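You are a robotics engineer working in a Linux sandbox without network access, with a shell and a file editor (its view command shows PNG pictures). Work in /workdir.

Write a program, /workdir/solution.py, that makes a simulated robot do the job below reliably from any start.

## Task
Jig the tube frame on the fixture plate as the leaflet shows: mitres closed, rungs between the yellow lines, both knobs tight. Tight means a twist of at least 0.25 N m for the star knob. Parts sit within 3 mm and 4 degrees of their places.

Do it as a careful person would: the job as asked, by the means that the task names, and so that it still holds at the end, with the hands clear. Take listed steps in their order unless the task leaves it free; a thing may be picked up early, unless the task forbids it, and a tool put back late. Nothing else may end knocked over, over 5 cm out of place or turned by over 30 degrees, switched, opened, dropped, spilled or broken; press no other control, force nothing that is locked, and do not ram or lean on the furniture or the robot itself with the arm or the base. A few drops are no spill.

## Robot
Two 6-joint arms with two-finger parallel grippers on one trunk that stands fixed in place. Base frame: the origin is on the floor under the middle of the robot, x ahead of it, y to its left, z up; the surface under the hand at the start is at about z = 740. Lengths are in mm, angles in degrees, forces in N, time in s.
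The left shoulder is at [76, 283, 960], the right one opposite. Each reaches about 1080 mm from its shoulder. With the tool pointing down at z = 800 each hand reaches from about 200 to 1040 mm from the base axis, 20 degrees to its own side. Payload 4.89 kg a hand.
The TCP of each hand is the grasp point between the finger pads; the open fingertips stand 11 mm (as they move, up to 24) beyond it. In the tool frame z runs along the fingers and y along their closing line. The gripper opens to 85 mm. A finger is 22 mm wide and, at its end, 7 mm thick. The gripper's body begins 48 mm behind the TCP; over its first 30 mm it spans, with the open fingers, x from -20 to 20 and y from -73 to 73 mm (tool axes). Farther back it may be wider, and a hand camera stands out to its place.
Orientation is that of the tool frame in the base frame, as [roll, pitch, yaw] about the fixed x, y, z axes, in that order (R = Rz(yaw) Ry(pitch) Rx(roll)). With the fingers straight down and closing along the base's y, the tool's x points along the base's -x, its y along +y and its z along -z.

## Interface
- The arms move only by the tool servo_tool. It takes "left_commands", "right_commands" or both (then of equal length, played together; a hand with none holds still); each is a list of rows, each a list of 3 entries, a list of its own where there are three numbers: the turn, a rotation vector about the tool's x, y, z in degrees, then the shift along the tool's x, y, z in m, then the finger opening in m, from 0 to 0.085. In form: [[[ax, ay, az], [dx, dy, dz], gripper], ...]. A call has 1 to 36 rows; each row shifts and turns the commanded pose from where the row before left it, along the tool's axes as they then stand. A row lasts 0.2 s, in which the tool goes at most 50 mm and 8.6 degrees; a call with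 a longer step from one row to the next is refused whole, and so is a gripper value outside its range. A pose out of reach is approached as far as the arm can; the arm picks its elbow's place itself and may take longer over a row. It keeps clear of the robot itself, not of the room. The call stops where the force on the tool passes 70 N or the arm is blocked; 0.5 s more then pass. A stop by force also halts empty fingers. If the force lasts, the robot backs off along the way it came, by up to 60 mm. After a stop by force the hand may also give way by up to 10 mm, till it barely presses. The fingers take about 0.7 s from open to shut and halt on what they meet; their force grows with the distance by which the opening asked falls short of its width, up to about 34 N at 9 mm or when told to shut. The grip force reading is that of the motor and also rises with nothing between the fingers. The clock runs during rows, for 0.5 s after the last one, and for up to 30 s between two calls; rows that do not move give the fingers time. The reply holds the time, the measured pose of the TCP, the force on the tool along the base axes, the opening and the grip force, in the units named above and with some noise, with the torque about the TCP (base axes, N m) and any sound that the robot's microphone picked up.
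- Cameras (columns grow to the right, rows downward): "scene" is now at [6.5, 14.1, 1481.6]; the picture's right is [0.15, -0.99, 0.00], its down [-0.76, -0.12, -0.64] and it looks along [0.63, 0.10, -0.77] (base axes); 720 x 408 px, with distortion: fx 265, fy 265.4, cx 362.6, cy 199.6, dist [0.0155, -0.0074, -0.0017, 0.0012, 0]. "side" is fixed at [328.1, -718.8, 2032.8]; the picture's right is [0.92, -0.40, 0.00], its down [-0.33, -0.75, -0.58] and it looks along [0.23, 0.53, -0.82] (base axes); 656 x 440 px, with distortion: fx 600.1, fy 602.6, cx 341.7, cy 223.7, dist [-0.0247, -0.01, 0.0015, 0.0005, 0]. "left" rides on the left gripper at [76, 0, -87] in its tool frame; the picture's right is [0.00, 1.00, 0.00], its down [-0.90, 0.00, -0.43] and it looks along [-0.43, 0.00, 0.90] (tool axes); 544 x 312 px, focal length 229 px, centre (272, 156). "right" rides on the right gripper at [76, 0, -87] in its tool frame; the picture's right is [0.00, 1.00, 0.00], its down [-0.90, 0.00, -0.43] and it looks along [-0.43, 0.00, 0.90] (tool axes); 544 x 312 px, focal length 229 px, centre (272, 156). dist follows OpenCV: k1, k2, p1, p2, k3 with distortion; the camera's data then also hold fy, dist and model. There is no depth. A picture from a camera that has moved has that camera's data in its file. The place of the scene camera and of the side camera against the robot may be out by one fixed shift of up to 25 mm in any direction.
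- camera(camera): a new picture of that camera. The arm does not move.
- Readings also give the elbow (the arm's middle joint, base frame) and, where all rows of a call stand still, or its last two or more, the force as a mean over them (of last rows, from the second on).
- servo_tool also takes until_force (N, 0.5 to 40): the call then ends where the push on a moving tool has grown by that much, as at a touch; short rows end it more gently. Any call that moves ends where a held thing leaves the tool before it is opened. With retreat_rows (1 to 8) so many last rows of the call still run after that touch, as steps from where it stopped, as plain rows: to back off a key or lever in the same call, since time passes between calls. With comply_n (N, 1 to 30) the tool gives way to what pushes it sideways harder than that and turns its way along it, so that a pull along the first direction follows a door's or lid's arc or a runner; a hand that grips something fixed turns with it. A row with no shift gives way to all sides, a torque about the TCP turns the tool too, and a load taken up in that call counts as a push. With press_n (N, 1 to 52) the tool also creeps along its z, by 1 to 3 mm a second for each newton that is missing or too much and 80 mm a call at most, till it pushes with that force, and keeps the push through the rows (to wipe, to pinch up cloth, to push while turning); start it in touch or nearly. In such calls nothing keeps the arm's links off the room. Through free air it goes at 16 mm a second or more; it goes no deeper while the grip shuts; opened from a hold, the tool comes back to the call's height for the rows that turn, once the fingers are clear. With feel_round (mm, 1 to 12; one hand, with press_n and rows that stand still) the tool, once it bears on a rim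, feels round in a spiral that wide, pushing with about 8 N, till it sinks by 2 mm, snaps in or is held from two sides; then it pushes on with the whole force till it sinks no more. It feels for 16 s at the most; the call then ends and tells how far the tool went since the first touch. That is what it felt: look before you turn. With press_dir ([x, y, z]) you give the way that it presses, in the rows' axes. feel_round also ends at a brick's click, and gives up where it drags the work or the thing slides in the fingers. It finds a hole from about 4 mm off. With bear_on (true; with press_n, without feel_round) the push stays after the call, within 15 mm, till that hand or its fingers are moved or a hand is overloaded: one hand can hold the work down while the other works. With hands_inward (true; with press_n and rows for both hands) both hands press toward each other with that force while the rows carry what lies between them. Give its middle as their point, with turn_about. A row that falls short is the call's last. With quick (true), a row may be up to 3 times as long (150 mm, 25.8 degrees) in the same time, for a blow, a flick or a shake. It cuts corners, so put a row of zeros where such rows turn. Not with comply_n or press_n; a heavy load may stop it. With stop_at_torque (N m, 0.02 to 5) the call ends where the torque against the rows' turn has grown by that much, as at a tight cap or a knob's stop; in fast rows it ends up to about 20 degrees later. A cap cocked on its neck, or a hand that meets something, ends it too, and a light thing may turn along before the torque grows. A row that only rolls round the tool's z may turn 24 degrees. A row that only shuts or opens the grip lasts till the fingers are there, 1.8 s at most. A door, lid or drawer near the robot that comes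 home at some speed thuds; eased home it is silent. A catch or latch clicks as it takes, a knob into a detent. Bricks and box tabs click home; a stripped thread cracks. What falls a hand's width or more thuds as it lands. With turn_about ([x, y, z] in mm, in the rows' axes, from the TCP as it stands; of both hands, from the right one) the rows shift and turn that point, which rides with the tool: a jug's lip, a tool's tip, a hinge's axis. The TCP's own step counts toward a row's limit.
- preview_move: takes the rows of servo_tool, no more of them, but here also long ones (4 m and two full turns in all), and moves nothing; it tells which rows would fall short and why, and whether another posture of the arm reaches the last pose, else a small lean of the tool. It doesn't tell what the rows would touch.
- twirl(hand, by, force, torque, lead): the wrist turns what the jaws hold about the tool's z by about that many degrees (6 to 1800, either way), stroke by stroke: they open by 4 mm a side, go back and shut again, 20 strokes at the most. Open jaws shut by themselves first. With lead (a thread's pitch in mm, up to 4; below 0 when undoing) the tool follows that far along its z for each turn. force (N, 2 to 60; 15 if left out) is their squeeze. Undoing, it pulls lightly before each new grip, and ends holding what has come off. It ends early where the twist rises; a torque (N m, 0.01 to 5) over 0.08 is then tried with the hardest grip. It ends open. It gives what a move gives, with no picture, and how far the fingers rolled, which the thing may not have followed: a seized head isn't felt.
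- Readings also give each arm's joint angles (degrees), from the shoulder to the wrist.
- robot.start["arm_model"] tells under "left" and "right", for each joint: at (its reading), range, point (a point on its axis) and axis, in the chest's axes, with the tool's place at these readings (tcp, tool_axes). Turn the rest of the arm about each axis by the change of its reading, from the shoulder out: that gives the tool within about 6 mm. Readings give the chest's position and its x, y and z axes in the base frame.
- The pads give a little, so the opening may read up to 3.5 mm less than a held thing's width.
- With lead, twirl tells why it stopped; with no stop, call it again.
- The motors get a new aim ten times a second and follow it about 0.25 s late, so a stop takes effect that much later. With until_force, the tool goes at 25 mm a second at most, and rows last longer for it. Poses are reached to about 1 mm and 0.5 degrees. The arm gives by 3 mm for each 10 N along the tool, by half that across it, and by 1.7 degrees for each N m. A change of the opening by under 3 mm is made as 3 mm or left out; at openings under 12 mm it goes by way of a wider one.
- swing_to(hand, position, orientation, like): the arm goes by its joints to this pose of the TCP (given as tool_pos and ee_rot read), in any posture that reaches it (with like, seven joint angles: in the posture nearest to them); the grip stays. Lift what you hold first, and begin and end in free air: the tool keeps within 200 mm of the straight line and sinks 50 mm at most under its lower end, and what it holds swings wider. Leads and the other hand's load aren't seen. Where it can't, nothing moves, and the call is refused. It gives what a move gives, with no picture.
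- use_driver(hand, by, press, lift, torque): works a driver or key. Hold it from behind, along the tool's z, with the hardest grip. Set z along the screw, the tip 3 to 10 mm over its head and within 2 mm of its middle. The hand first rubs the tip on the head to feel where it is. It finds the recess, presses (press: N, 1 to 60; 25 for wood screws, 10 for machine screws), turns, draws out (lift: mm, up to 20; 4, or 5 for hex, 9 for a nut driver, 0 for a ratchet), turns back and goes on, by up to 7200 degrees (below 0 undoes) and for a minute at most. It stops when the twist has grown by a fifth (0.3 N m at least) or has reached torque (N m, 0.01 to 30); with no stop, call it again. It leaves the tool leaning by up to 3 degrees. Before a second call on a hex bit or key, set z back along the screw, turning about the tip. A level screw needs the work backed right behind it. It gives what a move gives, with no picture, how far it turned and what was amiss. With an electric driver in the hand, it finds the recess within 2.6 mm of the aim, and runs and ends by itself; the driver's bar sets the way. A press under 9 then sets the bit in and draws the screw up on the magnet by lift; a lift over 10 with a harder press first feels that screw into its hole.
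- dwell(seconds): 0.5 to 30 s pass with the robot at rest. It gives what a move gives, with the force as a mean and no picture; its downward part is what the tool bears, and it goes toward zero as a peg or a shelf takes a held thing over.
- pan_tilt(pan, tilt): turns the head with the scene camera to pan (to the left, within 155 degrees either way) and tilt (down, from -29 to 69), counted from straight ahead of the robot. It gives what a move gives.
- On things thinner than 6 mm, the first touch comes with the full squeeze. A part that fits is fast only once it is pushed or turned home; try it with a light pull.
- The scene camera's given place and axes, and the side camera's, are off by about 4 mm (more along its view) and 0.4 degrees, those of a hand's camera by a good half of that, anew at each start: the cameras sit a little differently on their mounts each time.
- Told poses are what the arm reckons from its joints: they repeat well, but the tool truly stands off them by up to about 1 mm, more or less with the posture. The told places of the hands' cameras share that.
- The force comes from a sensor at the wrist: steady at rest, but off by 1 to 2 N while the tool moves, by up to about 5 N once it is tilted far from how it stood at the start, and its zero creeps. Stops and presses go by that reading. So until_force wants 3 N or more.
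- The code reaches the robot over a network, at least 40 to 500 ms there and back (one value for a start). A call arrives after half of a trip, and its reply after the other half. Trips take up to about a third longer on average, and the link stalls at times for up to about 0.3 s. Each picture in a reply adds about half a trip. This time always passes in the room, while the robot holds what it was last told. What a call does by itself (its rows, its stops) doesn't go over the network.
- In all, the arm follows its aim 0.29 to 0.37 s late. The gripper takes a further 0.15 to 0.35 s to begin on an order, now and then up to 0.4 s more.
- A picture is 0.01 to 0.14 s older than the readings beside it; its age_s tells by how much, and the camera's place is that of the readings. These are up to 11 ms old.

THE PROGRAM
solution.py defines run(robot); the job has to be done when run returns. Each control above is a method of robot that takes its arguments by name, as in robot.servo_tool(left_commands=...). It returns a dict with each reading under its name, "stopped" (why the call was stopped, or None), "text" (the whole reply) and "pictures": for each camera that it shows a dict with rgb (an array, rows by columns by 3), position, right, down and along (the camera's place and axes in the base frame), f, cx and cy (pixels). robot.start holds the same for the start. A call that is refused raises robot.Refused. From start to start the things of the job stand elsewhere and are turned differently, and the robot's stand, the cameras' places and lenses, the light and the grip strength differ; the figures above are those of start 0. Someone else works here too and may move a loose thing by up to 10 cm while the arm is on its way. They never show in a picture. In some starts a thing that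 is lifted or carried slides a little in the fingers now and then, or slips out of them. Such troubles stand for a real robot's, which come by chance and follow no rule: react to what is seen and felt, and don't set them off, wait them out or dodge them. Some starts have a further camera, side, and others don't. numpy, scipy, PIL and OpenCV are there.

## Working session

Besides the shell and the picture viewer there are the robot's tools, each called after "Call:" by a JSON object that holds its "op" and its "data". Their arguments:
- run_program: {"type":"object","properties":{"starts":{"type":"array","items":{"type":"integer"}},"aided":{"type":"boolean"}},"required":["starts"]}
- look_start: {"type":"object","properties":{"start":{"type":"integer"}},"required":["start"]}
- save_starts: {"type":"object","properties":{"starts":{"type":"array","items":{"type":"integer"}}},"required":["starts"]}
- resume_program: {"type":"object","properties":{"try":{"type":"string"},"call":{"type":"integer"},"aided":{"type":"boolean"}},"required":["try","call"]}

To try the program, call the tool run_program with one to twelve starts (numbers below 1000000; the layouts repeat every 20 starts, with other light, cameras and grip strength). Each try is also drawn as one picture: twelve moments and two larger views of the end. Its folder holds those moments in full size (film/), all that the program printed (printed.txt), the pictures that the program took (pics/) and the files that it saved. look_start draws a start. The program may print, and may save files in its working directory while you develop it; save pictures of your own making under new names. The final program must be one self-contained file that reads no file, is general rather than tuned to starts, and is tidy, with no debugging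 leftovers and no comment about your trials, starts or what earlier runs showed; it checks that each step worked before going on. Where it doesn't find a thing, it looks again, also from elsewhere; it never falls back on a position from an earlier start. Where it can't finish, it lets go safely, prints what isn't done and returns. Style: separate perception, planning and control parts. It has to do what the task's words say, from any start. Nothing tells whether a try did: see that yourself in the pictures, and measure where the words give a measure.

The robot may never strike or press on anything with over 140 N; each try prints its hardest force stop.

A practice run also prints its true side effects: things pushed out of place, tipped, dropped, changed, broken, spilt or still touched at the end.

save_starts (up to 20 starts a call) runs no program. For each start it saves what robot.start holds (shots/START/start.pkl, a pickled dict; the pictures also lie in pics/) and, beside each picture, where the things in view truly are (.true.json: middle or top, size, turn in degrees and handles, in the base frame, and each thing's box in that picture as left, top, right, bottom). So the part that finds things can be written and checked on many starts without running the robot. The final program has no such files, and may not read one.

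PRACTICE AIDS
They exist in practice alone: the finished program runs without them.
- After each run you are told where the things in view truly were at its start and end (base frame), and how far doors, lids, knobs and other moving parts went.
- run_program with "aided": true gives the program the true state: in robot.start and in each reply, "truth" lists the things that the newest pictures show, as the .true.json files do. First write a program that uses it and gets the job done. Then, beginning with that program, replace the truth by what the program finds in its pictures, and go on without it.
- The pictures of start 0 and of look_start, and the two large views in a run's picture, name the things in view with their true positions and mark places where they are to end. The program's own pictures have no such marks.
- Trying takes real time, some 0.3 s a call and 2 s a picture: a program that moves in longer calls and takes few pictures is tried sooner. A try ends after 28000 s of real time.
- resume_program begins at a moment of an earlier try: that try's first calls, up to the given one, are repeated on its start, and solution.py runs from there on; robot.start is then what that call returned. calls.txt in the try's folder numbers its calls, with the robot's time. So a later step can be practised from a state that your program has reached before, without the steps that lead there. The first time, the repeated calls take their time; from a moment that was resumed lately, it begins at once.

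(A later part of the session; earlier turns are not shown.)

```bash
cd /workdir && ls && wc -l src/*.py && cat build.sh && cat src/1_geometry.py src/2_bench.py
```

```text
__pycache__
build.sh
dev
lay.py
lg.sh
pics
runs
shots
solution.py
src
src_v1
src_v2
start0
  290 src/1_geometry.py
  136 src/2_bench.py
  575 src/3_perception.py
  378 src/4_planning.py
  159 src/5_control.py
  341 src/6_job.py
 1879 total
#!/bin/bash
# ./build.sh dev [extra] | ./build.sh final
cd /workdir
if [ "$1" = final ]; then cat src/[1-9]*.py | grep -v '# DBG$' > solution.py; else cat src/[1-9]*.py $2 dev/rec.py > solution.py; fi
python3 -m py_compile solution.py && wc -l solution.py
"""Jig the tube frame on the fixture plate, in the order of the leaflet.

Corner stops, long tubes, short tubes, rungs, clamp bars, star knobs. Every part
is located with a hand camera before it is gripped, measured in the fingers
against the plate's holes before it is lowered, and inspected after release.
Poses are 4 x 4 matrices in the base frame; lengths are mm, angles degrees.
"""
from collections import Counter, namedtuple
from functools import cached_property, lru_cache
from itertools import islice, product

import cv2
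import numpy as np
from scipy.ndimage import map_coordinates
from scipy.optimize import least_squares
from scipy.spatial import ConvexHull
from scipy.spatial.transform import Rotation

# =============================================================================
# Geometry: poses, solids and the shapes of the things
# =============================================================================

X, Y, Z = np.eye(3)
TABLE_Z = 740.0
HANDS = ("right", "left")
SIDE = {"left": 1, "right": -1}


def unit(vector):
    return vector / np.linalg.norm(vector)


def shift(x=0.0, y=0.0, z=0.0):
    pose = np.eye(4)
    pose[:3, 3] = x, y, z
    return pose


def turn(axis, degrees):
    pose = np.eye(4)
    pose[:3, :3] = cv2.Rodrigues(np.radians(degrees) * np.asarray(axis, float))[0]
    return pose


def flat_pose(x, y, z, yaw):
    return shift(x, y, z) @ turn(Z, yaw)


def twist_pose(twist):
    """The pose with shift twist[:3] and rotation vector twist[3:]."""
    return shift(*twist[:3]) @ turn(twist[3:], 1.0)


def pose_twist(pose):
    return np.r_[pose[:3, 3], Rotation.from_matrix(pose[:3, :3]).as_rotvec(degrees=True)]


def inverse(pose):
    result = np.eye(4)
    result[:3, :3] = pose[:3, :3].T
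    result[:3, 3] = -pose[:3, 3] @ pose[:3, :3]
    return result


def apply(pose, points):
    return np.asarray(points, float) @ pose[:3, :3].T + pose[:3, 3]


def yaw_of(pose):
    return np.degrees(np.arctan2(pose[1, 0], pose[0, 0]))


def tilt_of(pose):
    return np.degrees(np.arccos(np.clip(pose[2, 2], -1, 1)))


def raised(pose, height):
    return shift(z=height) @ pose


def heading(yaw):
    return turn(Z, yaw)[:3, 0]


def rectangle(half_x, half_y):
    return np.array([(-half_x, -half_y), (half_x, -half_y), (half_x, half_y), (-half_x, half_y)], float)


def circle(x, y, radius, count):
    angle = np.arange(count) * 2 * np.pi / count
    return np.c_[x + radius * np.cos(angle), y + radius * np.sin(angle)]


def prism(outline, low, high):
    return np.array([(x, y, z) for x, y in outline for z in (low, high)], float)


class Solids:
    """A union of convex solids, each given by its planes (normal, offset)."""

    def __init__(self, blocks=()):
        self.blocks = list(blocks)

    @classmethod
    def around(cls, *corner_sets):
        return cls(np.unique(ConvexHull(corners).equations.round(6), axis=0) for corners in corner_sets)

    def __add__(self, other):
        return Solids(self.blocks + other.blocks)

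    def moved(self, pose):
        back = inverse(pose)
        return Solids(block @ back for block in self.blocks)

    def grown(self, margin):
        return Solids(block - (0, 0, 0, margin) for block in self.blocks)

    def distance(self, points):
        """A lower bound of each point's distance; negative inside."""
        least = np.full(len(points), np.inf)
        for block in self.blocks:
            least = np.minimum(least, (block[:, :3] @ points.T + block[:, 3:]).max(axis=0))
        return least

    def hide(self, eye, points):
        """Which points lie behind or in a solid, as seen from the eye."""
        hidden = np.zeros(len(points), bool)
        for block in self.blocks:
            near, far = block[:, :3] @ eye[:, None] + block[:, 3:], block[:, :3] @ points.T + block[:, 3:]
            maybe = ~((near > 0) & (far > 0)).any(axis=0)
            if maybe.any():
                far = far[:, maybe]
                crossing = near / np.where(near == far, 1e-9, near - far)
                enter = np.where(near > 0, crossing, 0.0).max(axis=0)
                leave = np.where((near <= 0) & (far > 0), crossing, 1.0).min(axis=0)
                hidden[maybe] |= enter < leave
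        return hidden


def surface_points(corners, spacing):
    """Points spread over the surface of the corners' convex hull."""
    points = []
    for triangle in corners[ConvexHull(corners).simplices]:
        count = int(np.linalg.norm(triangle - np.roll(triangle, 1, 0), axis=1).max() / spacing) + 1
        weights = [(i, j, count - i - j) for i in range(count + 1) for j in range(count + 1 - i)]
        points.append(np.array(weights) @ triangle / count)
    points = np.vstack(points)
    keep = np.unique(np.round(points / spacing), axis=0, return_index=True)[1]
    return np.vstack([corners, points[keep]])


class Shape:
    """An upright prism with its top face at z = 0 and round pegs below, and the edges that a camera can see of it.

    Each edge sample has a point, a tangent and the normals of the two faces that
    meet there. Marks (holes, pin heads, painted lines) are edges within a face.
    """

    def __init__(self, name, tone, outline, depth, convex=None, foot=(), pegs=(), rings=(), lines=(),
                 spacing=2.5, turns=1, rounded=False):
        self.name, self.tone, self.depth, self.turns = name, tone, depth, turns
        self.outline = np.array(outline, float)
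        self.body = [prism(piece, -depth, 0) for piece in convex or [outline]]
        self.pieces = self.body + list(foot) + [prism(circle(x, y, radius, 8), -depth - length, -depth)
                                                for x, y, radius, length in pegs]
        self.solids = Solids.around(*self.pieces)
        self.corners = np.vstack(self.pieces)
        self.height = -self.corners[:, 2].min()
        self.middle = (self.corners.min(axis=0) + self.corners.max(axis=0)) / 2
        self.radius = np.linalg.norm(self.corners - self.middle, axis=1).max()
        samples = self._body_edges(spacing, rounded) + self._peg_edges(pegs) + self._marks(rings, lines, spacing)
        self.points, self.tangents, self.face_a, self.face_b, self.edge_ids = map(np.array, zip(*samples))
        self.is_mark, self.is_peg = self.edge_ids < 0, self.points[:, 2] < -depth - 1

    @cached_property
    def skin(self):
        return np.vstack([surface_points(piece, 6.0) for piece in self.pieces])

    @staticmethod
    def _along(start, end, spacing):
        length = np.linalg.norm(end - start)
        inset = min(2.0 / length, 0.5)
        count = max(1, int(round((length - 4) / min(spacing, length / 8))) + 1) if inset < 0.5 else 1
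        return [(start + t * (end - start), (end - start) / length) for t in np.linspace(inset, 1 - inset, count)]

    def _body_edges(self, spacing, rounded):
        top = np.c_[self.outline, np.zeros(len(self.outline))]
        sides = [unit(np.cross(end - start, Z)) for start, end in zip(top, np.roll(top, -1, 0))]
        low, samples = -self.depth * Z, []
        for i, (start, end) in enumerate(zip(top, np.roll(top, -1, 0))):
            edges = [(start, end, Z, sides[i]), (start + low, end + low, -Z, sides[i])]
            if not rounded:
                edges.append((start, start + low, sides[i - 1], sides[i]))
            for k, (a, b, face_a, face_b) in enumerate(edges):
                number = 3 * (6 * i // len(top)) + k
                samples += [(p, t, face_a, face_b, number) for p, t in self._along(a, b, spacing)]
        return samples

    def _peg_edges(self, pegs):
        return [(np.array([x + radius * px, y + radius * py, -self.depth - length]), np.array([-py, px, 0]),
                 -Z, np.array([px, py, 0]), 100 + number)
                for number, (x, y, radius, length) in enumerate(pegs) for px, py in circle(0, 0, 1, 16)]

    def _marks(self, rings, lines, spacing):
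        samples = []
        for x, y, z, radius in rings:
            face = -Z if z < 0 else Z
            for px, py in circle(0, 0, 1, 20):
                point = np.array([x + radius * px, y + radius * py, z])
                samples.append((point, np.array([-py, px, 0]), face, face, -1))
        for start, end in lines:
            samples += [(p, t, Z, Z, -2) for p, t in self._along(np.array(start), np.array(end), spacing)]
        return samples


def rolled(shape, degrees):
    """The turn of a shape about its long axis."""
    return shift(*shape.middle) @ turn(X, degrees) @ shift(*-shape.middle)


def mitred_tube(name, length):
    half = length / 2
    return Shape(name, "steel", [(25 - half, -12.5), (half - 25, -12.5), (half, 12.5), (-half, 12.5)], 25)


STOP_PINS = ((0, 0), (50, 0), (0, 50))
STUDS = ((0, -100), (0, 100))
STUD_HEIGHT = 47.0
RUNG_Y = 50.0
STAR = circle(0, 0, 1, 36) * (18.4 + 1.13 * np.cos(np.arange(36) * np.pi / 3))[:, None]

STOP = Shape("corner stop", "blue", [(-12, -12), (62, -12), (62, 12), (12, 12), (12, 62), (-12, 62)], 20,
             convex=[rectangle(37, 12) + (25, 0), rectangle(12, 37) + (0, 25)],
             pegs=[(x, y, 7.5, 11) for x, y in STOP_PINS], rings=[(x, y, 0, 5) for x, y in STOP_PINS], rounded=True)
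LONG = mitred_tube("long tube", 324.5)
SHORT = mitred_tube("short tube", 174.4)
RUNG = Shape("rung", "steel", rectangle(62.25, 12.5), 25, turns=2)
BAR = Shape("clamp bar", "red", rectangle(85, 13), 12, rings=[(0, 0, 0, 5.5), (0, 0, -12, 5.5)], turns=2)
KNOB = Shape("star knob", "black", STAR, 16, convex=[STAR[::6]], pegs=[(0, 0, 10, 10)],
             rings=[(0, 0, 0, 5.1), (0, 0, -26, 5.1)], turns=6, rounded=True)
HUB = Shape("knob's hub", "brass", circle(0, 0, 10, 12), 10, rounded=True)
PLATE = Shape("fixture plate", "plate", rectangle(125, 200), 12, spacing=6.0, turns=2,
              foot=[prism(rectangle(115, 190), -22, -12)],
              rings=[(x, y, 0, 8) for x in range(-100, 101, 50) for y in range(-175, 176, 50)],
              lines=[((-60, side * RUNG_Y + offset, 0), (60, side * RUNG_Y + offset, 0))
                     for side in (-1, 1) for offset in (-16.5, -13.1, 13.1, 16.5)])
STUD_SOLIDS = Solids.around(*[prism(circle(x, y, 5.4, 8), 0, STUD_HEIGHT) for x, y in STUDS])
LEAFLET_SOLID = Solids.around(np.array([(x, y, z) for x, z in ((0, 0), (130, 267), (193, 0)) for y in (-211, 211)]))
PART_SHAPES = (STOP, LONG, SHORT, RUNG, BAR, KNOB)

HAND_DOWN = np.diag([-1.0, 1.0, -1.0, 1.0])
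CAMERA_IN_TOOL = np.array([76.0, 0.0, -87.0])


def tip_reach(opening):
    """How far the fingertips stand beyond the TCP at this opening."""
    return np.sqrt(57.0 ** 2 - (opening / 2 - 4.9) ** 2) - 32.4


def finger_pieces(opening):
    pad, tip = opening / 2, tip_reach(opening)
    profiles = (
        (11.0, [(pad, tip), (pad + 7.5, tip), (pad + 10, tip - 12), (pad + 10, tip - 38), (pad, tip - 38)]),
        (14.0, [(pad + 2, tip - 35), (pad + 21, tip - 34), (pad + 31, tip - 42), (68, -72), (66, -90), (14, -90)]),
        (20.0, [(pad + 1, tip - 40), (pad + 15, tip - 40), (21, -85), (6, -85)]))
    return [np.array([(x, side * y, z) for y, z in profile for x in (-half, half)])
            for side in (-1, 1) for half, profile in profiles]


@lru_cache(maxsize=None)
def finger_solids(opening):
    return Solids.around(*finger_pieces(opening))


@lru_cache(maxsize=None)
def hand_skin(opening):
    """Points on the fingers, the gripper's body, the camera and the wrist, in the tool frame."""
    body = [prism(circle(0, 0, 44, 10), -290, -62), prism(rectangle(82, 25) + (19, 0), -125, -68)]
    return np.vstack([surface_points(piece, 5.0) for piece in finger_pieces(opening)]
                     + [surface_points(piece, 14.0) for piece in body])


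def hand_pose(point, yaw, pitch=0.0, roll=0.0):
    """A tool pose with the camera looking toward yaw; pitch swings the fingers that way."""
    return shift(*point) @ turn(Z, yaw) @ turn(Y, -pitch) @ turn(X, roll) @ HAND_DOWN


def camera_pose(point, yaw, pitch=0.0):
    """The tool pose that puts the hand's camera at this point."""
    return hand_pose(point, yaw, pitch) @ shift(*-CAMERA_IN_TOOL)


# =============================================================================
# The bench: the places that the leaflet shows and what is known of the table
# =============================================================================

Place = namedtuple("Place", "name shape pose")

# In the leaflet's order, with poses in the plate's frame.
PLACES = [
    Place("near right corner stop", STOP, flat_pose(-100, -175, 20, 0)),
    Place("far right corner stop", STOP, flat_pose(100, -175, 20, 90)),
    Place("near left corner stop", STOP, flat_pose(-100, 175, 20, 270)),
    Place("far left corner stop", STOP, flat_pose(100, 175, 20, 180)),
    Place("far long tube", LONG, flat_pose(75, 0, 25, -90)),
    Place("near long tube", LONG, flat_pose(-75, 0, 25, 90)),
    Place("right short tube", SHORT, flat_pose(0, -150, 25, 180)),
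    Place("left short tube", SHORT, flat_pose(0, 150, 25, 0)),
    Place("right rung", RUNG, flat_pose(0, -RUNG_Y, 25, 0)),
    Place("left rung", RUNG, flat_pose(0, RUNG_Y, 25, 0)),
    Place("right clamp bar", BAR, flat_pose(*STUDS[0], 37, 0)),
    Place("left clamp bar", BAR, flat_pose(*STUDS[1], 37, 0)),
    Place("right star knob", KNOB, flat_pose(*STUDS[0], 63, 0)),
    Place("left star knob", KNOB, flat_pose(*STUDS[1], 63, 0))]

PLACE_MM, PLACE_DEGREES = 2.5, 3.0


class Part:
    """A part as it was last seen, and the place that it is seated in, if any."""

    def __init__(self, shape, pose):
        self.shape, self.pose = shape, pose
        self.place, self.tight = None, False

    @property
    def middle(self):
        return apply(self.pose, self.shape.middle)

    @property
    def solids(self):
        return self.shape.solids.moved(self.pose)

    @property
    def on_table(self):
        return tilt_of(self.pose) < 2 and abs(self.pose[2, 3] - self.shape.height - TABLE_Z) < 3


class Bench:
    """The plate, the leaflet and the parts."""

    def __init__(self):
        self.plate, self.leaflet, self.fixed = None, Solids(), Solids()
        self.parts, self.gone = [], []

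    def furnish(self, plate, leaflet):
        self.plate, self.leaflet = plate, Solids() if leaflet is None else LEAFLET_SOLID.moved(leaflet)
        self.fixed = (PLATE.solids + STUD_SOLIDS).moved(plate) + self.leaflet

    def solids_of_parts(self, without=None):
        return sum((part.solids for part in self.parts if part is not without), Solids())

    def solids(self, without=None):
        return self.fixed + self.solids_of_parts(without)

    def clearance(self, points, without=None):
        """The least distance of the points from the things on the table."""
        low, high = points.min(axis=0), points.max(axis=0)
        least = self.fixed.distance(points).min()
        for part in self.parts:
            middle, reach = part.middle, part.shape.radius + 30
            if part is not without and (middle > low - reach).all() and (middle < high + reach).all():
                near = points[np.abs(points[:, 2] - middle[2]) < reach]
                least = min(least, part.solids.distance(near).min(initial=np.inf))
        return least

    def is_inside(self, point):
        """Whether the point lies well within the part of the table that the things stand on."""
        return (np.abs(point - self.plate[:3, 3])[:2] < (300, 480)).all() and point[0] > self.plate[0, 3] - 230

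    def lose(self, part):
        """Take a part off the bench; where it was last seen stays a hint for the search."""
        if part in self.parts:
            self.parts.remove(part)
            self.gone = self.gone[-3:] + [part]

    def loose(self, shape):
        return [part for part in self.parts if part.shape is shape and part.place is None]

    def strays(self):
        """The loose parts that lie on or across the plate, apart from a knob that has started on a stud."""
        studs = [place for place in PLACES if place.shape is KNOB]
        return [part for part in self.parts if part.place is None
                and (np.abs(apply(inverse(self.plate) @ part.pose, part.shape.skin))[:, :2] < (122, 197)).all(1).any()
                and not any(self.on_stud(part, place) for place in studs)]

    def missing(self, shape):
        return sum(place.shape is shape for place in PLACES) - sum(part.shape is shape for part in self.parts)

    def open_places(self):
        return [place for place in PLACES if not any(part.place is place for part in self.parts)]

    def targets(self, place):
        """The poses that fill the place; a symmetric part has several."""
        return [self.plate @ place.pose @ turn(Z, 360 * k / place.shape.turns) for k in range(place.shape.turns)]

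    def misfit(self, pose, place):
        """How far a part with this pose is from the place, as mm and degrees."""
        middle = place.shape.middle
        errors = [inverse(target) @ pose for target in self.targets(place)]
        angle = min(np.linalg.norm(pose_twist(error)[3:]) for error in errors)
        return np.linalg.norm(apply(errors[0], middle) - middle), tilt_of(pose) if place.shape is KNOB else angle

    def fills(self, pose, place, leeway=1.0):
        distance, angle = self.misfit(pose, place)
        return distance < leeway * PLACE_MM and angle < leeway * PLACE_DEGREES

    def note_seated(self):
        """Give the open places to the parts that lie in them; a knob has to have been tightened."""
        for place in self.open_places():
            for part in self.loose(place.shape):
                if self.fills(part.pose, place) and (part.tight or part.shape is not KNOB):
                    part.place = place

    def is_clamped(self, part):
        """Whether a bar lies across the seated part, or a tight knob holds it."""
        if part.place is None:
            return False
        if part.shape in (BAR, KNOB):
            return any(other.tight and np.linalg.norm(other.middle - part.middle) < 40 for other in self.parts)
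        return part.shape in (STOP, LONG) and any(other.shape is BAR and other.place for other in self.parts)

    def on_stud(self, part, place):
        """Whether the part is a knob that has started on this place's stud."""
        offset = (part.pose - self.targets(place)[0])[:3, 3]
        return part.shape is KNOB and np.hypot(*offset[:2]) < 3 and offset[2] < 14 and tilt_of(part.pose) < 6
```

```bash
cd /workdir && sed -n 1,420p src/3_perception.py
```

```text
# =============================================================================
# Perception: pictures, finding things in them and measuring their poses
# =============================================================================

Fit = namedtuple("Fit", "pose support ends seen")
Matches = namedtuple("Matches", "points normals pixels offsets searched found")

ON_SURFACE = (30, 30, 0.05, 0.02, 0.02, 20)
IN_PLACE = (2, 2, 0.05, 0.02, 0.02, 10)
UNCONSTRAINED = (30, 30, 15, 15, 15, 20)
STEADY_IN_FINGERS = (1.5, 0.4, 0.7, 0.4, 1, 0.4)
SLID_IN_FINGERS = (8, 0.4, 5, 0.5, 6, 0.5)
ARM_ERROR = (0.8, 0.8, 0.8, 0.08, 0.08, 0.08)


def ramp(values, zero, one):
    return np.clip((values - zero) / (one - zero), 0, 1)


class View:
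    """One picture with its camera, and maps of how much each pixel looks like each material."""

    def __init__(self, picture, tool=None, opening=85.0, wood=None):
        axes = np.stack([picture[name] for name in ("right", "down", "along")], axis=1)
        self.told_pose = shift(*picture["position"])
        self.told_pose[:3, :3] = Rotation.from_matrix(axes).as_matrix()
        self.told_focal = np.array([picture["f"], picture.get("fy", picture["f"])], float)
        self.centre = np.array([picture["cx"], picture["cy"]]) - 0.5
        self.distortion = picture.get("dist")
        self.rgb, self.tool = np.asarray(picture["rgb"]), tool
        self.fingers = Solids() if tool is None else finger_solids(round(opening)).moved(tool)
        self.wood = self._wood_colour(wood)
        self.correct(np.zeros(7))

    def correct(self, mount):
        """Apply the camera's calibration: a twist of its mount and a change of focal length."""
        self.pose = self.told_pose @ twist_pose(mount[:6])
        self.focal = self.told_focal + mount[6]

    @property
    def eye(self):
        return self.pose[:3, 3]

    def project(self, points):
        local = (points - self.eye) @ self.pose[:3, :3]
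        plane = local[:, :2] / np.maximum(local[:, 2:], 1.0)
        if self.distortion is not None:
            k1, k2, p1, p2, k3 = self.distortion
            x, y = np.clip(plane, -2, 2).T
            r2 = x * x + y * y
            scale = 1 + r2 * (k1 + r2 * (k2 + r2 * k3))
            plane = np.c_[x * scale + 2 * p1 * x * y + p2 * (r2 + 2 * x * x),
                          y * scale + p1 * (r2 + 2 * y * y) + 2 * p2 * x * y]
        return plane * self.focal + self.centre

    def shows(self, points, border=4):
        pixels = self.project(points)
        limit = np.array(self.rgb.shape[1::-1]) - 1 - border
        ahead = (points - self.eye) @ self.pose[:3, 2] > 20
        return ahead & (pixels >= border).all(axis=1) & (pixels <= limit).all(axis=1)

    def rays(self, pixels):
        """A hand camera's lines of sight through the pixels."""
        return np.c_[(pixels - self.centre) / self.focal, np.ones(len(pixels))] @ self.pose[:3, :3].T

    def covered_by(self, solids):
        """A mask of a hand camera's pixels that look at the solids."""
        rows, columns = self.rgb.shape[:2]
        grid = np.stack(np.meshgrid(np.arange(0.5, columns, 2), np.arange(0.5, rows, 2)), -1)
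        hit = solids.hide(self.eye, self.eye + 2000 * self.rays(grid.reshape(-1, 2))).reshape(grid.shape[:2])
        return hit.repeat(2, 0).repeat(2, 1)[:rows, :columns]

    def sample(self, image, pixels):
        where = [pixels[..., 1], pixels[..., 0]]
        if image.ndim == 2:
            return map_coordinates(image, where, order=1, mode="nearest")
        return np.stack([map_coordinates(image[..., c], where, order=1, mode="nearest") for c in range(3)], -1)

    @cached_property
    def colour(self):
        return cv2.GaussianBlur(self.rgb.astype(np.float32), (0, 0), 0.6)

    @cached_property
    def paleness(self):
        """High on bare steel, lower on wood, paint and the plate."""
        red, blue = self.colour[..., 0], self.colour[..., 2]
        return np.minimum(red, blue) - 0.25 * red

    @cached_property
    def _logs(self):
        """Warmth (red over blue), redness (red over green) and brightness, as logarithms."""
        red, green, blue = np.moveaxis(np.log(cv2.GaussianBlur(self.rgb.astype(np.float32), (0, 0), 0.9) + 6), 2, 0)
        return np.stack([red - blue, red - green, (red + green + blue) / 3], -1)

    def _wood_colour(self, known):
        warmth, redness, brightness = np.moveaxis(self._logs, 2, 0)
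        wood = (warmth > 0.35) & (warmth < 1.2) & (redness > 0.1) & (redness < 0.5) & (brightness > 4.0)
        if known is not None:
            wood &= np.abs(warmth - known[0]) < 0.15
        if wood.mean() < 0.1:
            return np.array([0.6, 0.22, 4.7]) if known is None else known
        return np.median(self._logs[wood], axis=0)

    @cached_property
    def tones(self):
        warmth, redness, brightness = np.moveaxis(self._logs - self.wood.astype(np.float32), 2, 0)
        blue = ramp(warmth, -0.6, -1.0)
        grey = ramp(warmth, -0.08, -0.26) * (1 - blue)
        nearby = cv2.medianBlur(np.uint8(np.clip(brightness[::4, ::4] * 60 + 160, 0, 255)), 31)
        contrast = brightness - (cv2.resize(nearby, brightness.shape[::-1]).astype(np.float32) - 160) / 60
        dark = ramp(np.minimum(contrast, brightness + 0.2), -0.35, -0.8)
        hollow = cv2.morphologyEx(brightness, cv2.MORPH_BLACKHAT, cv2.getStructuringElement(cv2.MORPH_ELLIPSE, (15, 15)))
        return {"blue": blue,
                "red": ramp(redness, 0.25, 0.7),
                "brass": ramp(warmth, 0.15, 0.45) * ramp(redness, 0.45, 0.25),
                "bore": ramp(hollow, 0.1, 0.4),
                "steel": grey * ramp(brightness, -0.6, -0.3),
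                "plate": grey * ramp(brightness, 0.25, -0.15),
                "paper": grey * ramp(brightness, 0.1, 0.35),
                "black": dark * ramp(redness, 0.4, 0.2) * (1 - blue)}


def edge_choice(view, shape, pose, coarse):
    """The edge samples to look for, those of them that have to show, and the directions that lead out of the part."""
    eye = apply(inverse(pose), view.eye)
    rays = eye - shape.points
    rays /= np.linalg.norm(rays, axis=1, keepdims=True)
    facing_a, facing_b = (shape.face_a * rays).sum(1), (shape.face_b * rays).sum(1)
    if shape.tone == "steel":
        up_a, up_b = shape.face_a @ pose[2, :3] > 0.72, shape.face_b @ pose[2, :3] > 0.72
        on_top = (up_a != up_b) & (np.where(up_a, facing_a, facing_b) > 0.1)
        return on_top, on_top, np.where(up_a[:, None], shape.face_b, shape.face_a)
    silhouette, outward = facing_a * facing_b < 0, shape.face_a + shape.face_b
    if coarse:
        return silhouette & ~shape.is_peg, silhouette, outward
    pixels_deep = shape.depth * view.focal[0] / np.linalg.norm(eye - shape.points, axis=1)
    front = np.maximum(facing_a, facing_b)
    distinct = np.where(silhouette, front, np.minimum(facing_a, facing_b)) * pixels_deep > 3
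    marks = shape.is_mark & (facing_a > 0.25)
    return distinct | marks, silhouette | marks, outward


def match_edges(view, shape, pose, others, reach, coarse):
    """Search across each visible edge sample, up to reach pixels, for the edge in the picture."""
    chosen, needed, outward = edge_choice(view, shape, pose, coarse)
    points = apply(pose, shape.points)
    chosen = chosen & view.shows(points)
    blockers = shape.solids.grown(-0.4).moved(pose) + others + view.fingers.grown(1.0)
    chosen[chosen] = ~blockers.hide(view.eye, points[chosen])
    points, outward = points[chosen], outward[chosen] @ pose[:3, :3].T
    pixels = view.project(points)
    along = view.project(points + 0.1 * shape.tangents[chosen] @ pose[:3, :3].T) - pixels
    along /= np.linalg.norm(along, axis=1, keepdims=True) + 1e-12
    normals = along[:, ::-1] * (1, -1)
    normals *= np.where(((view.project(points + 0.1 * outward) - pixels) * normals).sum(1) < 0, -1, 1)[:, None]
    steps = np.arange(-reach - 1, reach + 1.01, 0.5)
    grid = (pixels[:, None, None] + steps[:, None, None] * normals[:, None, None]
            + np.array([-1, 0, 1])[:, None] * along[:, None, None])
    if coarse:
        profile = view.sample(view.tones[shape.tone], grid).mean(axis=2)
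        slope, least = profile[:, :-2] - profile[:, 2:], 0.06
    elif shape.tone == "steel":
        profile = view.sample(view.paleness, grid).mean(axis=2)
        slope, least = profile[:, :-2] - profile[:, 2:], 2.0
    else:
        profile = view.sample(view.colour, grid).mean(axis=2)
        slope, least = np.linalg.norm(profile[:, :-2] - profile[:, 2:], axis=2), 4.0
    steps = steps[2:-2]
    before, here, after = slope[:, :-2], slope[:, 1:-1], slope[:, 2:]
    strength = np.where((here >= before) & (here >= after) & (here > least), here, 0)
    best = np.argmax(strength * np.exp(-0.8 * (steps / reach) ** 2), axis=1)
    row = np.arange(len(best))
    found = strength[row, best] > 0
    before, here, after = before[row, best], here[row, best], after[row, best]
    offsets = steps[best] + 0.25 * (before - after) / np.minimum(before - 2 * here + after, -1e-6)
    numbers = np.flatnonzero(chosen)
    return Matches(shape.points[numbers[found]], normals[found], (pixels + offsets[:, None] * normals)[found],
                   offsets[found], numbers[needed[chosen]], numbers[found & needed[chosen] & (np.abs(offsets) < 1)])


def solve_pose(pose, prior, frame, spread, views, matches, scale):
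    """Robust Gauss-Newton steps on the edge distances; spread weighs twists in frame from the prior pose."""
    stiffness = 1 / np.array(spread, float) ** 2
    for _ in range(3):
        hessian = np.diag(stiffness)
        gradient = stiffness * pose_twist(inverse(frame) @ pose @ inverse(prior) @ frame)
        for view, match in zip(views, matches):
            points = apply(pose, match.points)
            errors = ((view.project(points) - match.pixels) * match.normals).sum(1)
            local = (points - view.eye) @ view.pose[:3, :3]
            pull = match.normals * view.focal / local[:, 2:]
            pull = np.c_[pull, -(pull * local[:, :2]).sum(1) / local[:, 2]] @ view.pose[:3, :3].T @ frame[:3, :3]
            rows = np.c_[pull, np.radians(np.cross(apply(inverse(frame), points), pull))]
            weights = 1 / (1 + (errors / scale) ** 2)
            hessian += rows.T @ (rows * weights[:, None])
            gradient += rows.T @ (errors * weights)
        pose = frame @ twist_pose(-np.linalg.solve(hessian, gradient)) @ inverse(frame) @ pose
    return pose


def fit_shape(shape, pose, views, others, spread, frame=None, coarse=(), fine=(2.5, 2, 2)):
    """Refine a pose on the edges in the views: first on the material's outline, then on fine edges."""
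    frame = shift(*apply(pose, shape.middle)) if frame is None else frame
    prior = pose
    for reach, is_coarse in [(r, True) for r in coarse] + [(r, False) for r in fine]:
        matches = [match_edges(view, shape, pose, others, reach, is_coarse) for view in views]
        pose = solve_pose(pose, prior, frame, spread, views, matches, max(0.5, reach / 4))
    matches = [match_edges(view, shape, pose, others, 2, False) for view in views]
    searched = np.concatenate([match.searched for match in matches])
    tried, hits = Counter(shape.edge_ids[searched]), Counter(shape.edge_ids[np.concatenate([m.found for m in matches])])
    shares = {edge: hits[edge] / count for edge, count in tried.items() if count >= 4}
    ends = [shares.get(edge, 0) for edge in set(shape.edge_ids[np.abs(shape.tangents[:, 0]) < 0.9])]
    return Fit(pose, float(np.mean(list(shares.values()) or [0])), max(ends), len(searched))


def refit(shape, pose, views, others, spread=ON_SURFACE):
    """The best fit near a pose, sought over short and over longer distances; a far one has to be clearly better."""
    starts = [pose @ turn(Z, yaw) for yaw in ((0, 20, -20) if shape is KNOB else (0,))]
    fits = [fit_shape(shape, start, views, others, spread, coarse=coarse, fine=(3, 2, 2))
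            for coarse in ((), (6, 3), (14, 8, 4)) for start in starts]
    moves = [np.linalg.norm(apply(fit.pose - pose, shape.middle)) for fit in fits]
    merits = [fit.support - np.clip(0.04 * (move - 1.5), 0, 0.15) for fit, move in zip(fits, moves)]
    fit = next(fit for fit, merit in zip(fits, merits) if merit > max(merits) - 0.04)
    step = 360 / shape.turns
    return fit._replace(pose=fit.pose @ turn(Z, step * round(yaw_of(inverse(fit.pose) @ pose) / step)))


def is_sure(shape, fit, least=0.6):
    """Whether a fit stands on enough edges; a tube also needs an end, or it may lie anywhere along its line."""
    return fit.seen > 24 and fit.support > least and (shape.tone != "steel" or fit.ends > 0.5)


class TopMap:
    """The views' evidence for one material, projected onto a level plane."""

    def __init__(self, views, tone, height, centre, reach, hidden=Solids(), cell=2.0):
        self.cell, self.origin = cell, np.asarray(centre[:2], float) - reach
        count = int(2 * reach / cell) + 1
        grid = np.mgrid[:count, :count][::-1].reshape(2, -1).T * cell + self.origin
        points = np.c_[grid, np.full(len(grid), height)]
        samples, lit = [], np.zeros(len(points), bool)
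        for view in views:
            shown = np.flatnonzero(view.shows(points))
            samples.append((shown, view.sample(view.tones[tone], view.project(points[shown]))))
            lit[shown] |= samples[-1][1] > 0.2
        total, weight = np.zeros(len(points)), np.zeros(len(points))
        for view, (shown, values) in zip(views, samples):
            keep = lit[shown]
            keep[keep] = ~(hidden + view.fingers.grown(2.0)).hide(view.eye, points[shown[keep]])
            share = (300 / np.linalg.norm(points[shown[keep]] - view.eye, axis=1)) ** 4
            total[shown[keep]] += share * values[keep]
            weight[shown[keep]] += share
        self.value = (total / np.maximum(weight, 1e-12)).reshape(count, count).astype(np.float32)

    def _pixels(self, polygon, origin):
        return [np.int32(np.round((polygon - origin) / self.cell * 16))]

    def erase(self, polygon):
        cv2.fillPoly(self.value, self._pixels(polygon, self.origin), 0, shift=4)

    def mean(self, polygon):
        mask = cv2.fillPoly(np.zeros(self.value.shape, np.uint8), self._pixels(polygon, self.origin), 1, shift=4)
        return float(self.value[mask > 0].mean()) if mask.any() else 0.0

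    def peaks(self, polygon, yaws, count, least, surround=None, ring=8.0):
        """The best (score, x, y, yaw) for a polygon that is full of the material, with none around it."""
        rows, columns = np.nonzero(self.value > 0.3)
        if not len(rows):
            return []
        half = int((np.linalg.norm(polygon if surround is None else surround, axis=1).max() + ring) / self.cell) + 2
        top, left = max(rows.min() - 15, 0), max(columns.min() - 15, 0)
        value = self.value[top:rows.max() + 16, left:columns.max() + 16]
        best, best_yaw = np.zeros_like(value), np.zeros_like(value)
        blank, origin = np.zeros((2 * half + 1,) * 2, np.uint8), -half * self.cell
        disc = cv2.getStructuringElement(cv2.MORPH_ELLIPSE, (2 * int(ring / self.cell) + 1,) * 2)
        for yaw in yaws:
            spin = turn(Z, yaw)[:2, :2].T
            inside = cv2.fillPoly(blank.copy(), self._pixels(polygon @ spin, origin), 1, shift=4)
            outer = (cv2.dilate(inside, disc) if surround is None
                     else cv2.fillPoly(inside.copy(), self._pixels(surround @ spin, origin), 1, shift=4))
            kernel = inside / inside.sum() - (outer - inside) / (outer - inside).sum()
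            score = cv2.filter2D(value, -1, kernel.astype(np.float32), borderType=cv2.BORDER_CONSTANT)
            best_yaw[score > best] = yaw
            best = np.maximum(best, score)
        rows, columns = np.nonzero((best == cv2.dilate(best, np.ones((9, 9)))) & (best > least))
        found = [(float(best[r, c]), *(self.origin + self.cell * np.array([c + left, r + top])), float(best_yaw[r, c]))
                 for r, c in zip(rows, columns)]
        return sorted(found, reverse=True)[:count]


def footprint(shape, pose):
    return apply(pose, np.c_[shape.outline, np.zeros(len(shape.outline))])[:, :2]


def gap_to(others, shape, pose):
    """A part's distance from the table and the other things; negative where it would reach into them."""
    points = apply(pose, np.vstack([shape.skin, shape.body[0].mean(axis=0)]))
    return min(others.distance(points).min(), points[:, 2].min() - TABLE_Z)


def material_share(shape, pose, views, others):
    """How much of what the views show of a part's skin looks like its material."""
    points, values = apply(pose, shape.skin), []
    for view in views:
        blockers = shape.solids.grown(-1.5).moved(pose) + others + view.fingers
        shown = points[view.shows(points) & ~blockers.hide(view.eye, points)]
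        values += list(view.sample(view.tones[shape.tone], view.project(shown)))
    return np.mean(values or [0])


def find_upright(shape, views, surface, centre, reach, others, count):
    """Up to count things of this shape that stand on the surface within reach of the centre."""
    height = surface + shape.height
    top = TopMap(views, shape.tone, height, centre, reach + shape.radius, others.grown(0.5))
    yaws = np.arange(0, 360 / shape.turns, np.clip(np.degrees(5 / shape.radius), 2, 10))
    middle, fits = shape.middle[:2], []
    for _, x, y, yaw in top.peaks(shape.outline - middle, yaws, count + 12, 0.22):
        pose = flat_pose(x, y, height, yaw) @ shift(*-middle)
        if top.mean(footprint(shape, pose)) < 0.4:
            continue
        fit = fit_shape(shape, pose, views, others, ON_SURFACE, coarse=(8, 5, 3))
        covered = top.mean(footprint(shape, fit.pose)) > 0.45
        if covered and is_sure(shape, fit, 0.7) and gap_to(others, shape, fit.pose) > -4:
            fits.append(fit)
            top.erase(footprint(shape, fit.pose))
    return sorted(fits, key=lambda fit: -fit.support)[:count]


def guess_plate(views, centre, reach):
    """The plate's rough pose from its dark rectangle, or None."""
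    top = TopMap(views, "plate", TABLE_Z + PLATE.height, centre, reach, cell=5.0)
    peaks = top.peaks(PLATE.outline, np.arange(-90, 90, 2), 1, 0.35, ring=20)
    return flat_pose(*peaks[0][1:3], TABLE_Z + PLATE.height, peaks[0][3]) if peaks else None


def measure_plate(views, centre):
    """The plate's pose from close views, or None."""
    guess = guess_plate(views, centre, 330)
    if guess is None:
        return None
    fit = fit_shape(PLATE, guess, views, Solids(), (30, 30, 5, 0.5, 0.5, 10), coarse=(8, 4), fine=(5, 3, 2))
    return flat_pose(*fit.pose[:2, 3], guess[2, 3], yaw_of(fit.pose)) if is_sure(PLATE, fit) else None


def register_plate(view, plate, others, spread=ARM_ERROR, fine=(3, 2, 2)):
    """The plate's pose as this one picture has it."""
    return fit_shape(PLATE, plate, [view], others + STUD_SOLIDS.grown(1.0).moved(plate), spread, view.pose, fine=fine)


def calibrate(views, plate):
    """A hand camera's mount and the plate's pose, from pictures of the plate at several hand turns."""
    studs = STUD_SOLIDS.grown(1.0).moved(plate)
    seen = [register_plate(view, plate, Solids(), (4, 4, 4, 0.5, 0.5, 0.5), (8, 5, 3, 2)).pose for view in views]
    matches = [match_edges(view, PLATE, pose, studs, 2, False) for view, pose in zip(views, seen)]

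    def errors(values):
        pose = plate @ flat_pose(*values[7:])
        distances = []
        for view, match in zip(views, matches):
            view.correct(values[:7])
            distances.append(((view.project(apply(pose, match.points)) - match.pixels) * match.normals).sum(1))
        distances = np.concatenate(distances)
        distances /= (1 + (distances / 0.6) ** 2) ** 0.25
        return np.r_[distances, values / (3, 3, 3, 0.4, 0.4, 0.4, 0.7, 30, 30, 0.5, 10)]

    values = least_squares(errors, np.zeros(11), x_scale="jac").x
    for view in views:
        view.correct(values[:7])
    return values[:7], plate @ flat_pose(*values[7:])


def find_leaflet(views, plate):
    """The pose of the middle of the leaflet's foot, its x pointing away from the plate; or None."""
    top = TopMap(views, "paper", TABLE_Z + 2, apply(plate, (280, 0, 0)), 420, PLATE.solids.moved(plate), cell=3.0)
    yaws = yaw_of(plate) + np.arange(-25, 25.1, 1.0)
    peaks = top.peaks(rectangle(5, 210) + (5, 0), yaws, 1, 0.3, surround=rectangle(12, 225) - (2, 0))
    return flat_pose(*peaks[0][1:3], TABLE_Z, peaks[0][3]) if peaks else None


def fit_held(shape, in_hand, view):
    """The held part's pose in this picture; it may have slid or swung between the pads."""
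    pose, pads = view.tool @ in_hand, view.tool @ shift(z=14)
    spin = np.r_[np.zeros(5), 15 * (shape is KNOB)]
    steady, *slid = [fit_shape(shape, pose, [view], Solids(), spread + spin, pads, coarse, fine=(3, 2, 2))
                     for spread, coarse in ((STEADY_IN_FINGERS, ()), (SLID_IN_FINGERS, (6, 3)),
                                            (SLID_IN_FINGERS, (14, 8, 4)))]
    slid = max(slid, key=lambda fit: fit.support)
    return slid if slid.support > steady.support + 0.08 else steady


def blind_spots(view, bench, tone):
    """The pixels that show a known thing which looks like this material; the bare plate is as dark as a knob."""
    alike = sum((part.solids for part in bench.parts if part.shape.tone == tone), bench.leaflet + view.fingers)
    mask = view.covered_by(alike.grown(3.0))
    if tone == "black":
        mask |= view.covered_by(bench.fixed.grown(3.0)) & ~view.covered_by(bench.solids_of_parts())
    return mask


class Evidence:
    """What the hand cameras' views show of one material, apart from the things that are known to look like it."""

    def __init__(self, views, bench, tone):
        self.views = views
        self.maps = [np.where(blind_spots(view, bench, tone), 0, cv2.GaussianBlur(view.tones[tone], (0, 0), 1.2) - 0.45)
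                     for view in views]

    def at(self, points):
        """For each view and point: positive where the material shows, negative where it doesn't, else zero."""
        values = np.zeros((len(self.views), len(points)))
        for view, image, row in zip(self.views, self.maps, values):
            pixels = np.round(view.project(points)).astype(int)
            shown = ((pixels >= 0) & (pixels < image.shape[::-1])).all(axis=1)
            row[shown] = image[pixels[shown, 1], pixels[shown, 0]]
        return np.where(points[:, 2] > TABLE_Z - 2, values, -0.5)

    def overlap(self, points, normals):
        """How much each sample of a face adds to the overlap of a thing's picture with the material."""
```

```bash
cd /workdir && sed -n 420,575p src/3_perception.py
```

```text
        """How much each sample of a face adds to the overlap of a thing's picture with the material."""
        facing = [np.maximum(((view.eye - points) * normals).sum(1), 0) / np.linalg.norm(view.eye - points, axis=1)
                  for view in self.views]
        return (self.at(points) * facing).sum(0)

    def seeds(self, centre, reach, count, random):
        """The points within reach of the centre where the material most likely is."""
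        points = [np.empty((0, 3))]
        for view, image in zip(self.views, self.maps):
            pixels = np.argwhere(image > 0.05)[:, ::-1]
            rays = view.rays(pixels[random.integers(len(pixels), size=6000)] if len(pixels) else pixels)
            heights = TABLE_Z + random.uniform(5, 90, len(rays))
            points.append(view.eye + rays * ((heights - view.eye[2]) / np.minimum(rays[:, 2], -0.05))[:, None])
        points = np.vstack(points)
        points = points[np.linalg.norm((points - centre)[:, :2], axis=1) < reach]
        return points[np.argsort(-self.at(points).sum(0) - random.uniform(0, 1, len(points)))[:count]]


def face_samples(shape, count, random):
    """Points spread evenly over the faces of a shape's body, from its middle, and their normals."""
    hulls = [ConvexHull(piece) for piece in shape.body]
    triangles = np.vstack([hull.points[hull.simplices] for hull in hulls])
    areas = np.linalg.norm(np.cross(triangles[:, 1] - triangles[:, 0], triangles[:, 2] - triangles[:, 0]), axis=1)
    chosen = np.searchsorted(np.cumsum(areas) / areas.sum(), (np.arange(count) + 0.5) / count)
    points = (random.dirichlet((1, 1, 1), count)[:, :, None] * triangles[chosen]).sum(1)
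    normals = np.vstack([hull.equations[:, :3] for hull in hulls])[chosen]
    keep = normals[:, 2] > 0.9 if shape.tone == "steel" else shape.solids.distance(points + normals) > 0
    return points[keep] - shape.middle, normals[keep]


def rough_poses(shape, evidence, centre, reach, count):
    """Distinct poses in which the shape covers its material, by a random search from many seeds.

    A tube mirrors the table in its sides, so only its upper face counts.
    """
    random = np.random.default_rng(0)
    middles = evidence.seeds(centre, reach, 300, random)
    if not len(middles):
        return []
    steel = shape.tone == "steel"
    probes, normals = face_samples(shape, 300 if steel else 140, random)
    turns = Rotation.from_quat(random.normal(size=(len(middles), 4)) * ((0, 0, 1, 1) if steel else 1))

    def score(middles, turns):
        axes = turns.as_matrix().transpose(0, 2, 1)
        overlap = evidence.overlap((middles[:, None] + probes @ axes).reshape(-1, 3), (normals @ axes).reshape(-1, 3))
        return overlap.reshape(len(middles), -1).mean(1) - 10 * (steel & (axes[:, 2, 2] < 0.72))

    scores = score(middles, turns)
    for size in np.geomspace(0.6 * shape.radius, 1.0, 130):
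        moved = middles + random.normal(size=middles.shape) * size * random.uniform(0, 0.7, (len(middles), 1))
        swing = random.normal(size=middles.shape) * size / shape.radius * random.uniform(0, 1.5, (len(middles), 1))
        turned = Rotation.from_rotvec(swing) * turns
        new = score(moved, turned)
        better = new > scores
        middles[better], scores[better] = moved[better], new[better]
        turns = Rotation.from_quat(np.where(better[:, None], turned.as_quat(), turns.as_quat()))
    poses = []
    for i in np.argsort(-scores):
        pose = shift(*middles[i]) @ turn(turns[i].as_rotvec(degrees=True), 1.0) @ shift(*-shape.middle)
        corners = apply(pose, shape.corners)
        if len(poses) < count and all(np.abs(corners - apply(other, shape.corners)).max() > 9 for other in poses):
            poses.append(pose)
    return poses


def knob_guesses(bench, views, centre, reach):
    """Poses for a fallen knob. On the dark plate it may stand out by its brass hub or its bore alone."""
    guesses = rough_poses(KNOB, Evidence(views, bench, "black"), centre, reach, 12)
    axes = [turn(Z, 137.5 * k) @ turn(X, np.degrees(np.arccos(1 - k / 24))) for k in range(49)]
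    guesses += [shift(*apply(star, KNOB.middle)) @ axis @ shift(*-KNOB.middle) for star in guesses[:1] for axis in axes]
    hubs = rough_poses(HUB, Evidence(views, bench, "brass"), centre, reach, 24)
    guesses += [hub @ rolled(HUB, roll) @ shift(z=KNOB.depth) for hub in hubs for roll in (0, 180)]
    height = bench.plate[2, 3] + KNOB.height
    bores = TopMap(views, "bore", height, bench.plate[:3, 3], 200, bench.solids(), cell=1.5)
    for _, x, y, _ in bores.peaks(circle(0, 0, 4.5, 12), [0], 3, 0.3, ring=6):
        guesses += [flat_pose(x, y, height, yaw) for yaw in (0, 30)]
        guesses += [flat_pose(x, y, height, yaw) @ turn(X, 42) for yaw in range(0, 360, 45)]
    return guesses


def find_fallen(shape, bench, views, centre, reach):
    """The best fit for a part that may lie any way up, on the table or on other things; or None."""
    others, guesses = bench.solids(), [part.pose for part in bench.gone if part.shape is shape]
    if shape is KNOB:
        guesses += knob_guesses(bench, views, centre, reach)
        coarse, fine, least = (), (6, 5, 4, 3, 2, 2), 0.5
    else:
        mitred = shape in (LONG, SHORT)
        lyings = [rolled(shape, roll) for roll in (0, 90, 270)] + [turn(Z, 180)] if mitred else [np.eye(4)]
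        guesses += rough_poses(shape, Evidence(views, bench, shape.tone), centre, reach, 32 // len(lyings))
        guesses = [pose @ lying for pose in guesses for lying in lyings]
        coarse, fine, least = (6, 4, 3), (3, 2, 2, 2), 0.64
    fits = [fit_shape(shape, pose, views, others, UNCONSTRAINED, coarse=coarse, fine=fine) for pose in guesses]
    global LAST; LAST = fits  # DBG
    fits = [fit for fit in fits if fit.seen > 90 and is_sure(shape, fit, least + 15 / fit.seen)
            and abs(gap_to(others, shape, fit.pose)) < 4]
    fit = max(fits, key=lambda fit: fit.support, default=None)
    if fit and shape is BAR and tilt_of(fit.pose) > 90:
        return fit._replace(pose=fit.pose @ rolled(BAR, 180))
    return fit


def tie_to_plate(bench, view):
    """Correct the view's place so that the plate, if it shows, stands where the bench has it."""
    fit = register_plate(view, bench.plate, bench.solids_of_parts().grown(1.0))
    if is_sure(PLATE, fit) and fit.seen > 80:
        view.pose = bench.plate @ inverse(fit.pose) @ view.pose


def fit_known(bench, part, views):
    """A known part's fit; on the plate, the edges that butt against its neighbours are left out."""
    if part.on_table or tilt_of(part.pose) > 5:
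        return refit(part.shape, part.pose, views, bench.solids(part))
    return refit(part.shape, part.pose, views, bench.solids_of_parts(part).grown(2.5), IN_PLACE)


def find_missing_parts(bench, views, centre, reach, fallen=True):
    """Add to the bench the missing parts that the views show within reach of the centre."""
    for shape in filter(bench.missing, PART_SHAPES):
        fits = find_upright(shape, views, TABLE_Z, centre, reach, bench.solids(), bench.missing(shape))
        print("  found", shape.name, [(apply(f.pose, shape.middle)[:2].round(), round(f.support, 2)) for f in fits])  # DBG
        if fallen and (not fits or fits[0].support < 0.9):
            fit = find_fallen(shape, bench, views, centre, reach)
            if fit: print("  fallen", shape.name, apply(fit.pose, shape.middle).round(1), "tilt %.1f" % tilt_of(fit.pose), "s%.2f w%.2f n%d" % fit[1:])  # DBG
            if fit and (not fits or fit.support > fits[0].support + 0.04 and tilt_of(fit.pose) > 5):
                fits = [fit]
        bench.parts += [Part(shape, fit.pose) for fit in fits]


def update_bench(bench, views, centre, reach):
    """Measure anew the parts that the views show, and look for those that have gone.

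    A seated part that can't be made out keeps its place unless it turns up elsewhere.
    """
    for view in views:
        tie_to_plate(bench, view)
    gone = []
    for part in bench.parts:
        if np.linalg.norm((part.middle - centre)[:2]) < reach + part.shape.radius and not bench.is_clamped(part):
            fit = fit_known(bench, part, views)
            print("     check", part.shape.name, part.middle.round(), pose_twist(inverse(part.pose) @ fit.pose), "s%.2f w%.2f n%d" % fit[1:])  # DBG
            if fit.seen > 24 and fit.support < (0.45 if part.place else 0.7):
                gone.append(part)
            elif fit.seen > 60:
                part.pose = fit.pose
                if part.place and not bench.fills(part.pose, part.place, leeway=1.15):
                    part.place = None
    for part in gone:
        bench.lose(part)
    find_missing_parts(bench, views, centre, reach)
    bench.note_seated()
    for part in gone:
        if bench.missing(part.shape) and any(place is part.place for place in bench.open_places()):
            bench.parts.append(part)
VERBOSE = False  # DBG
```

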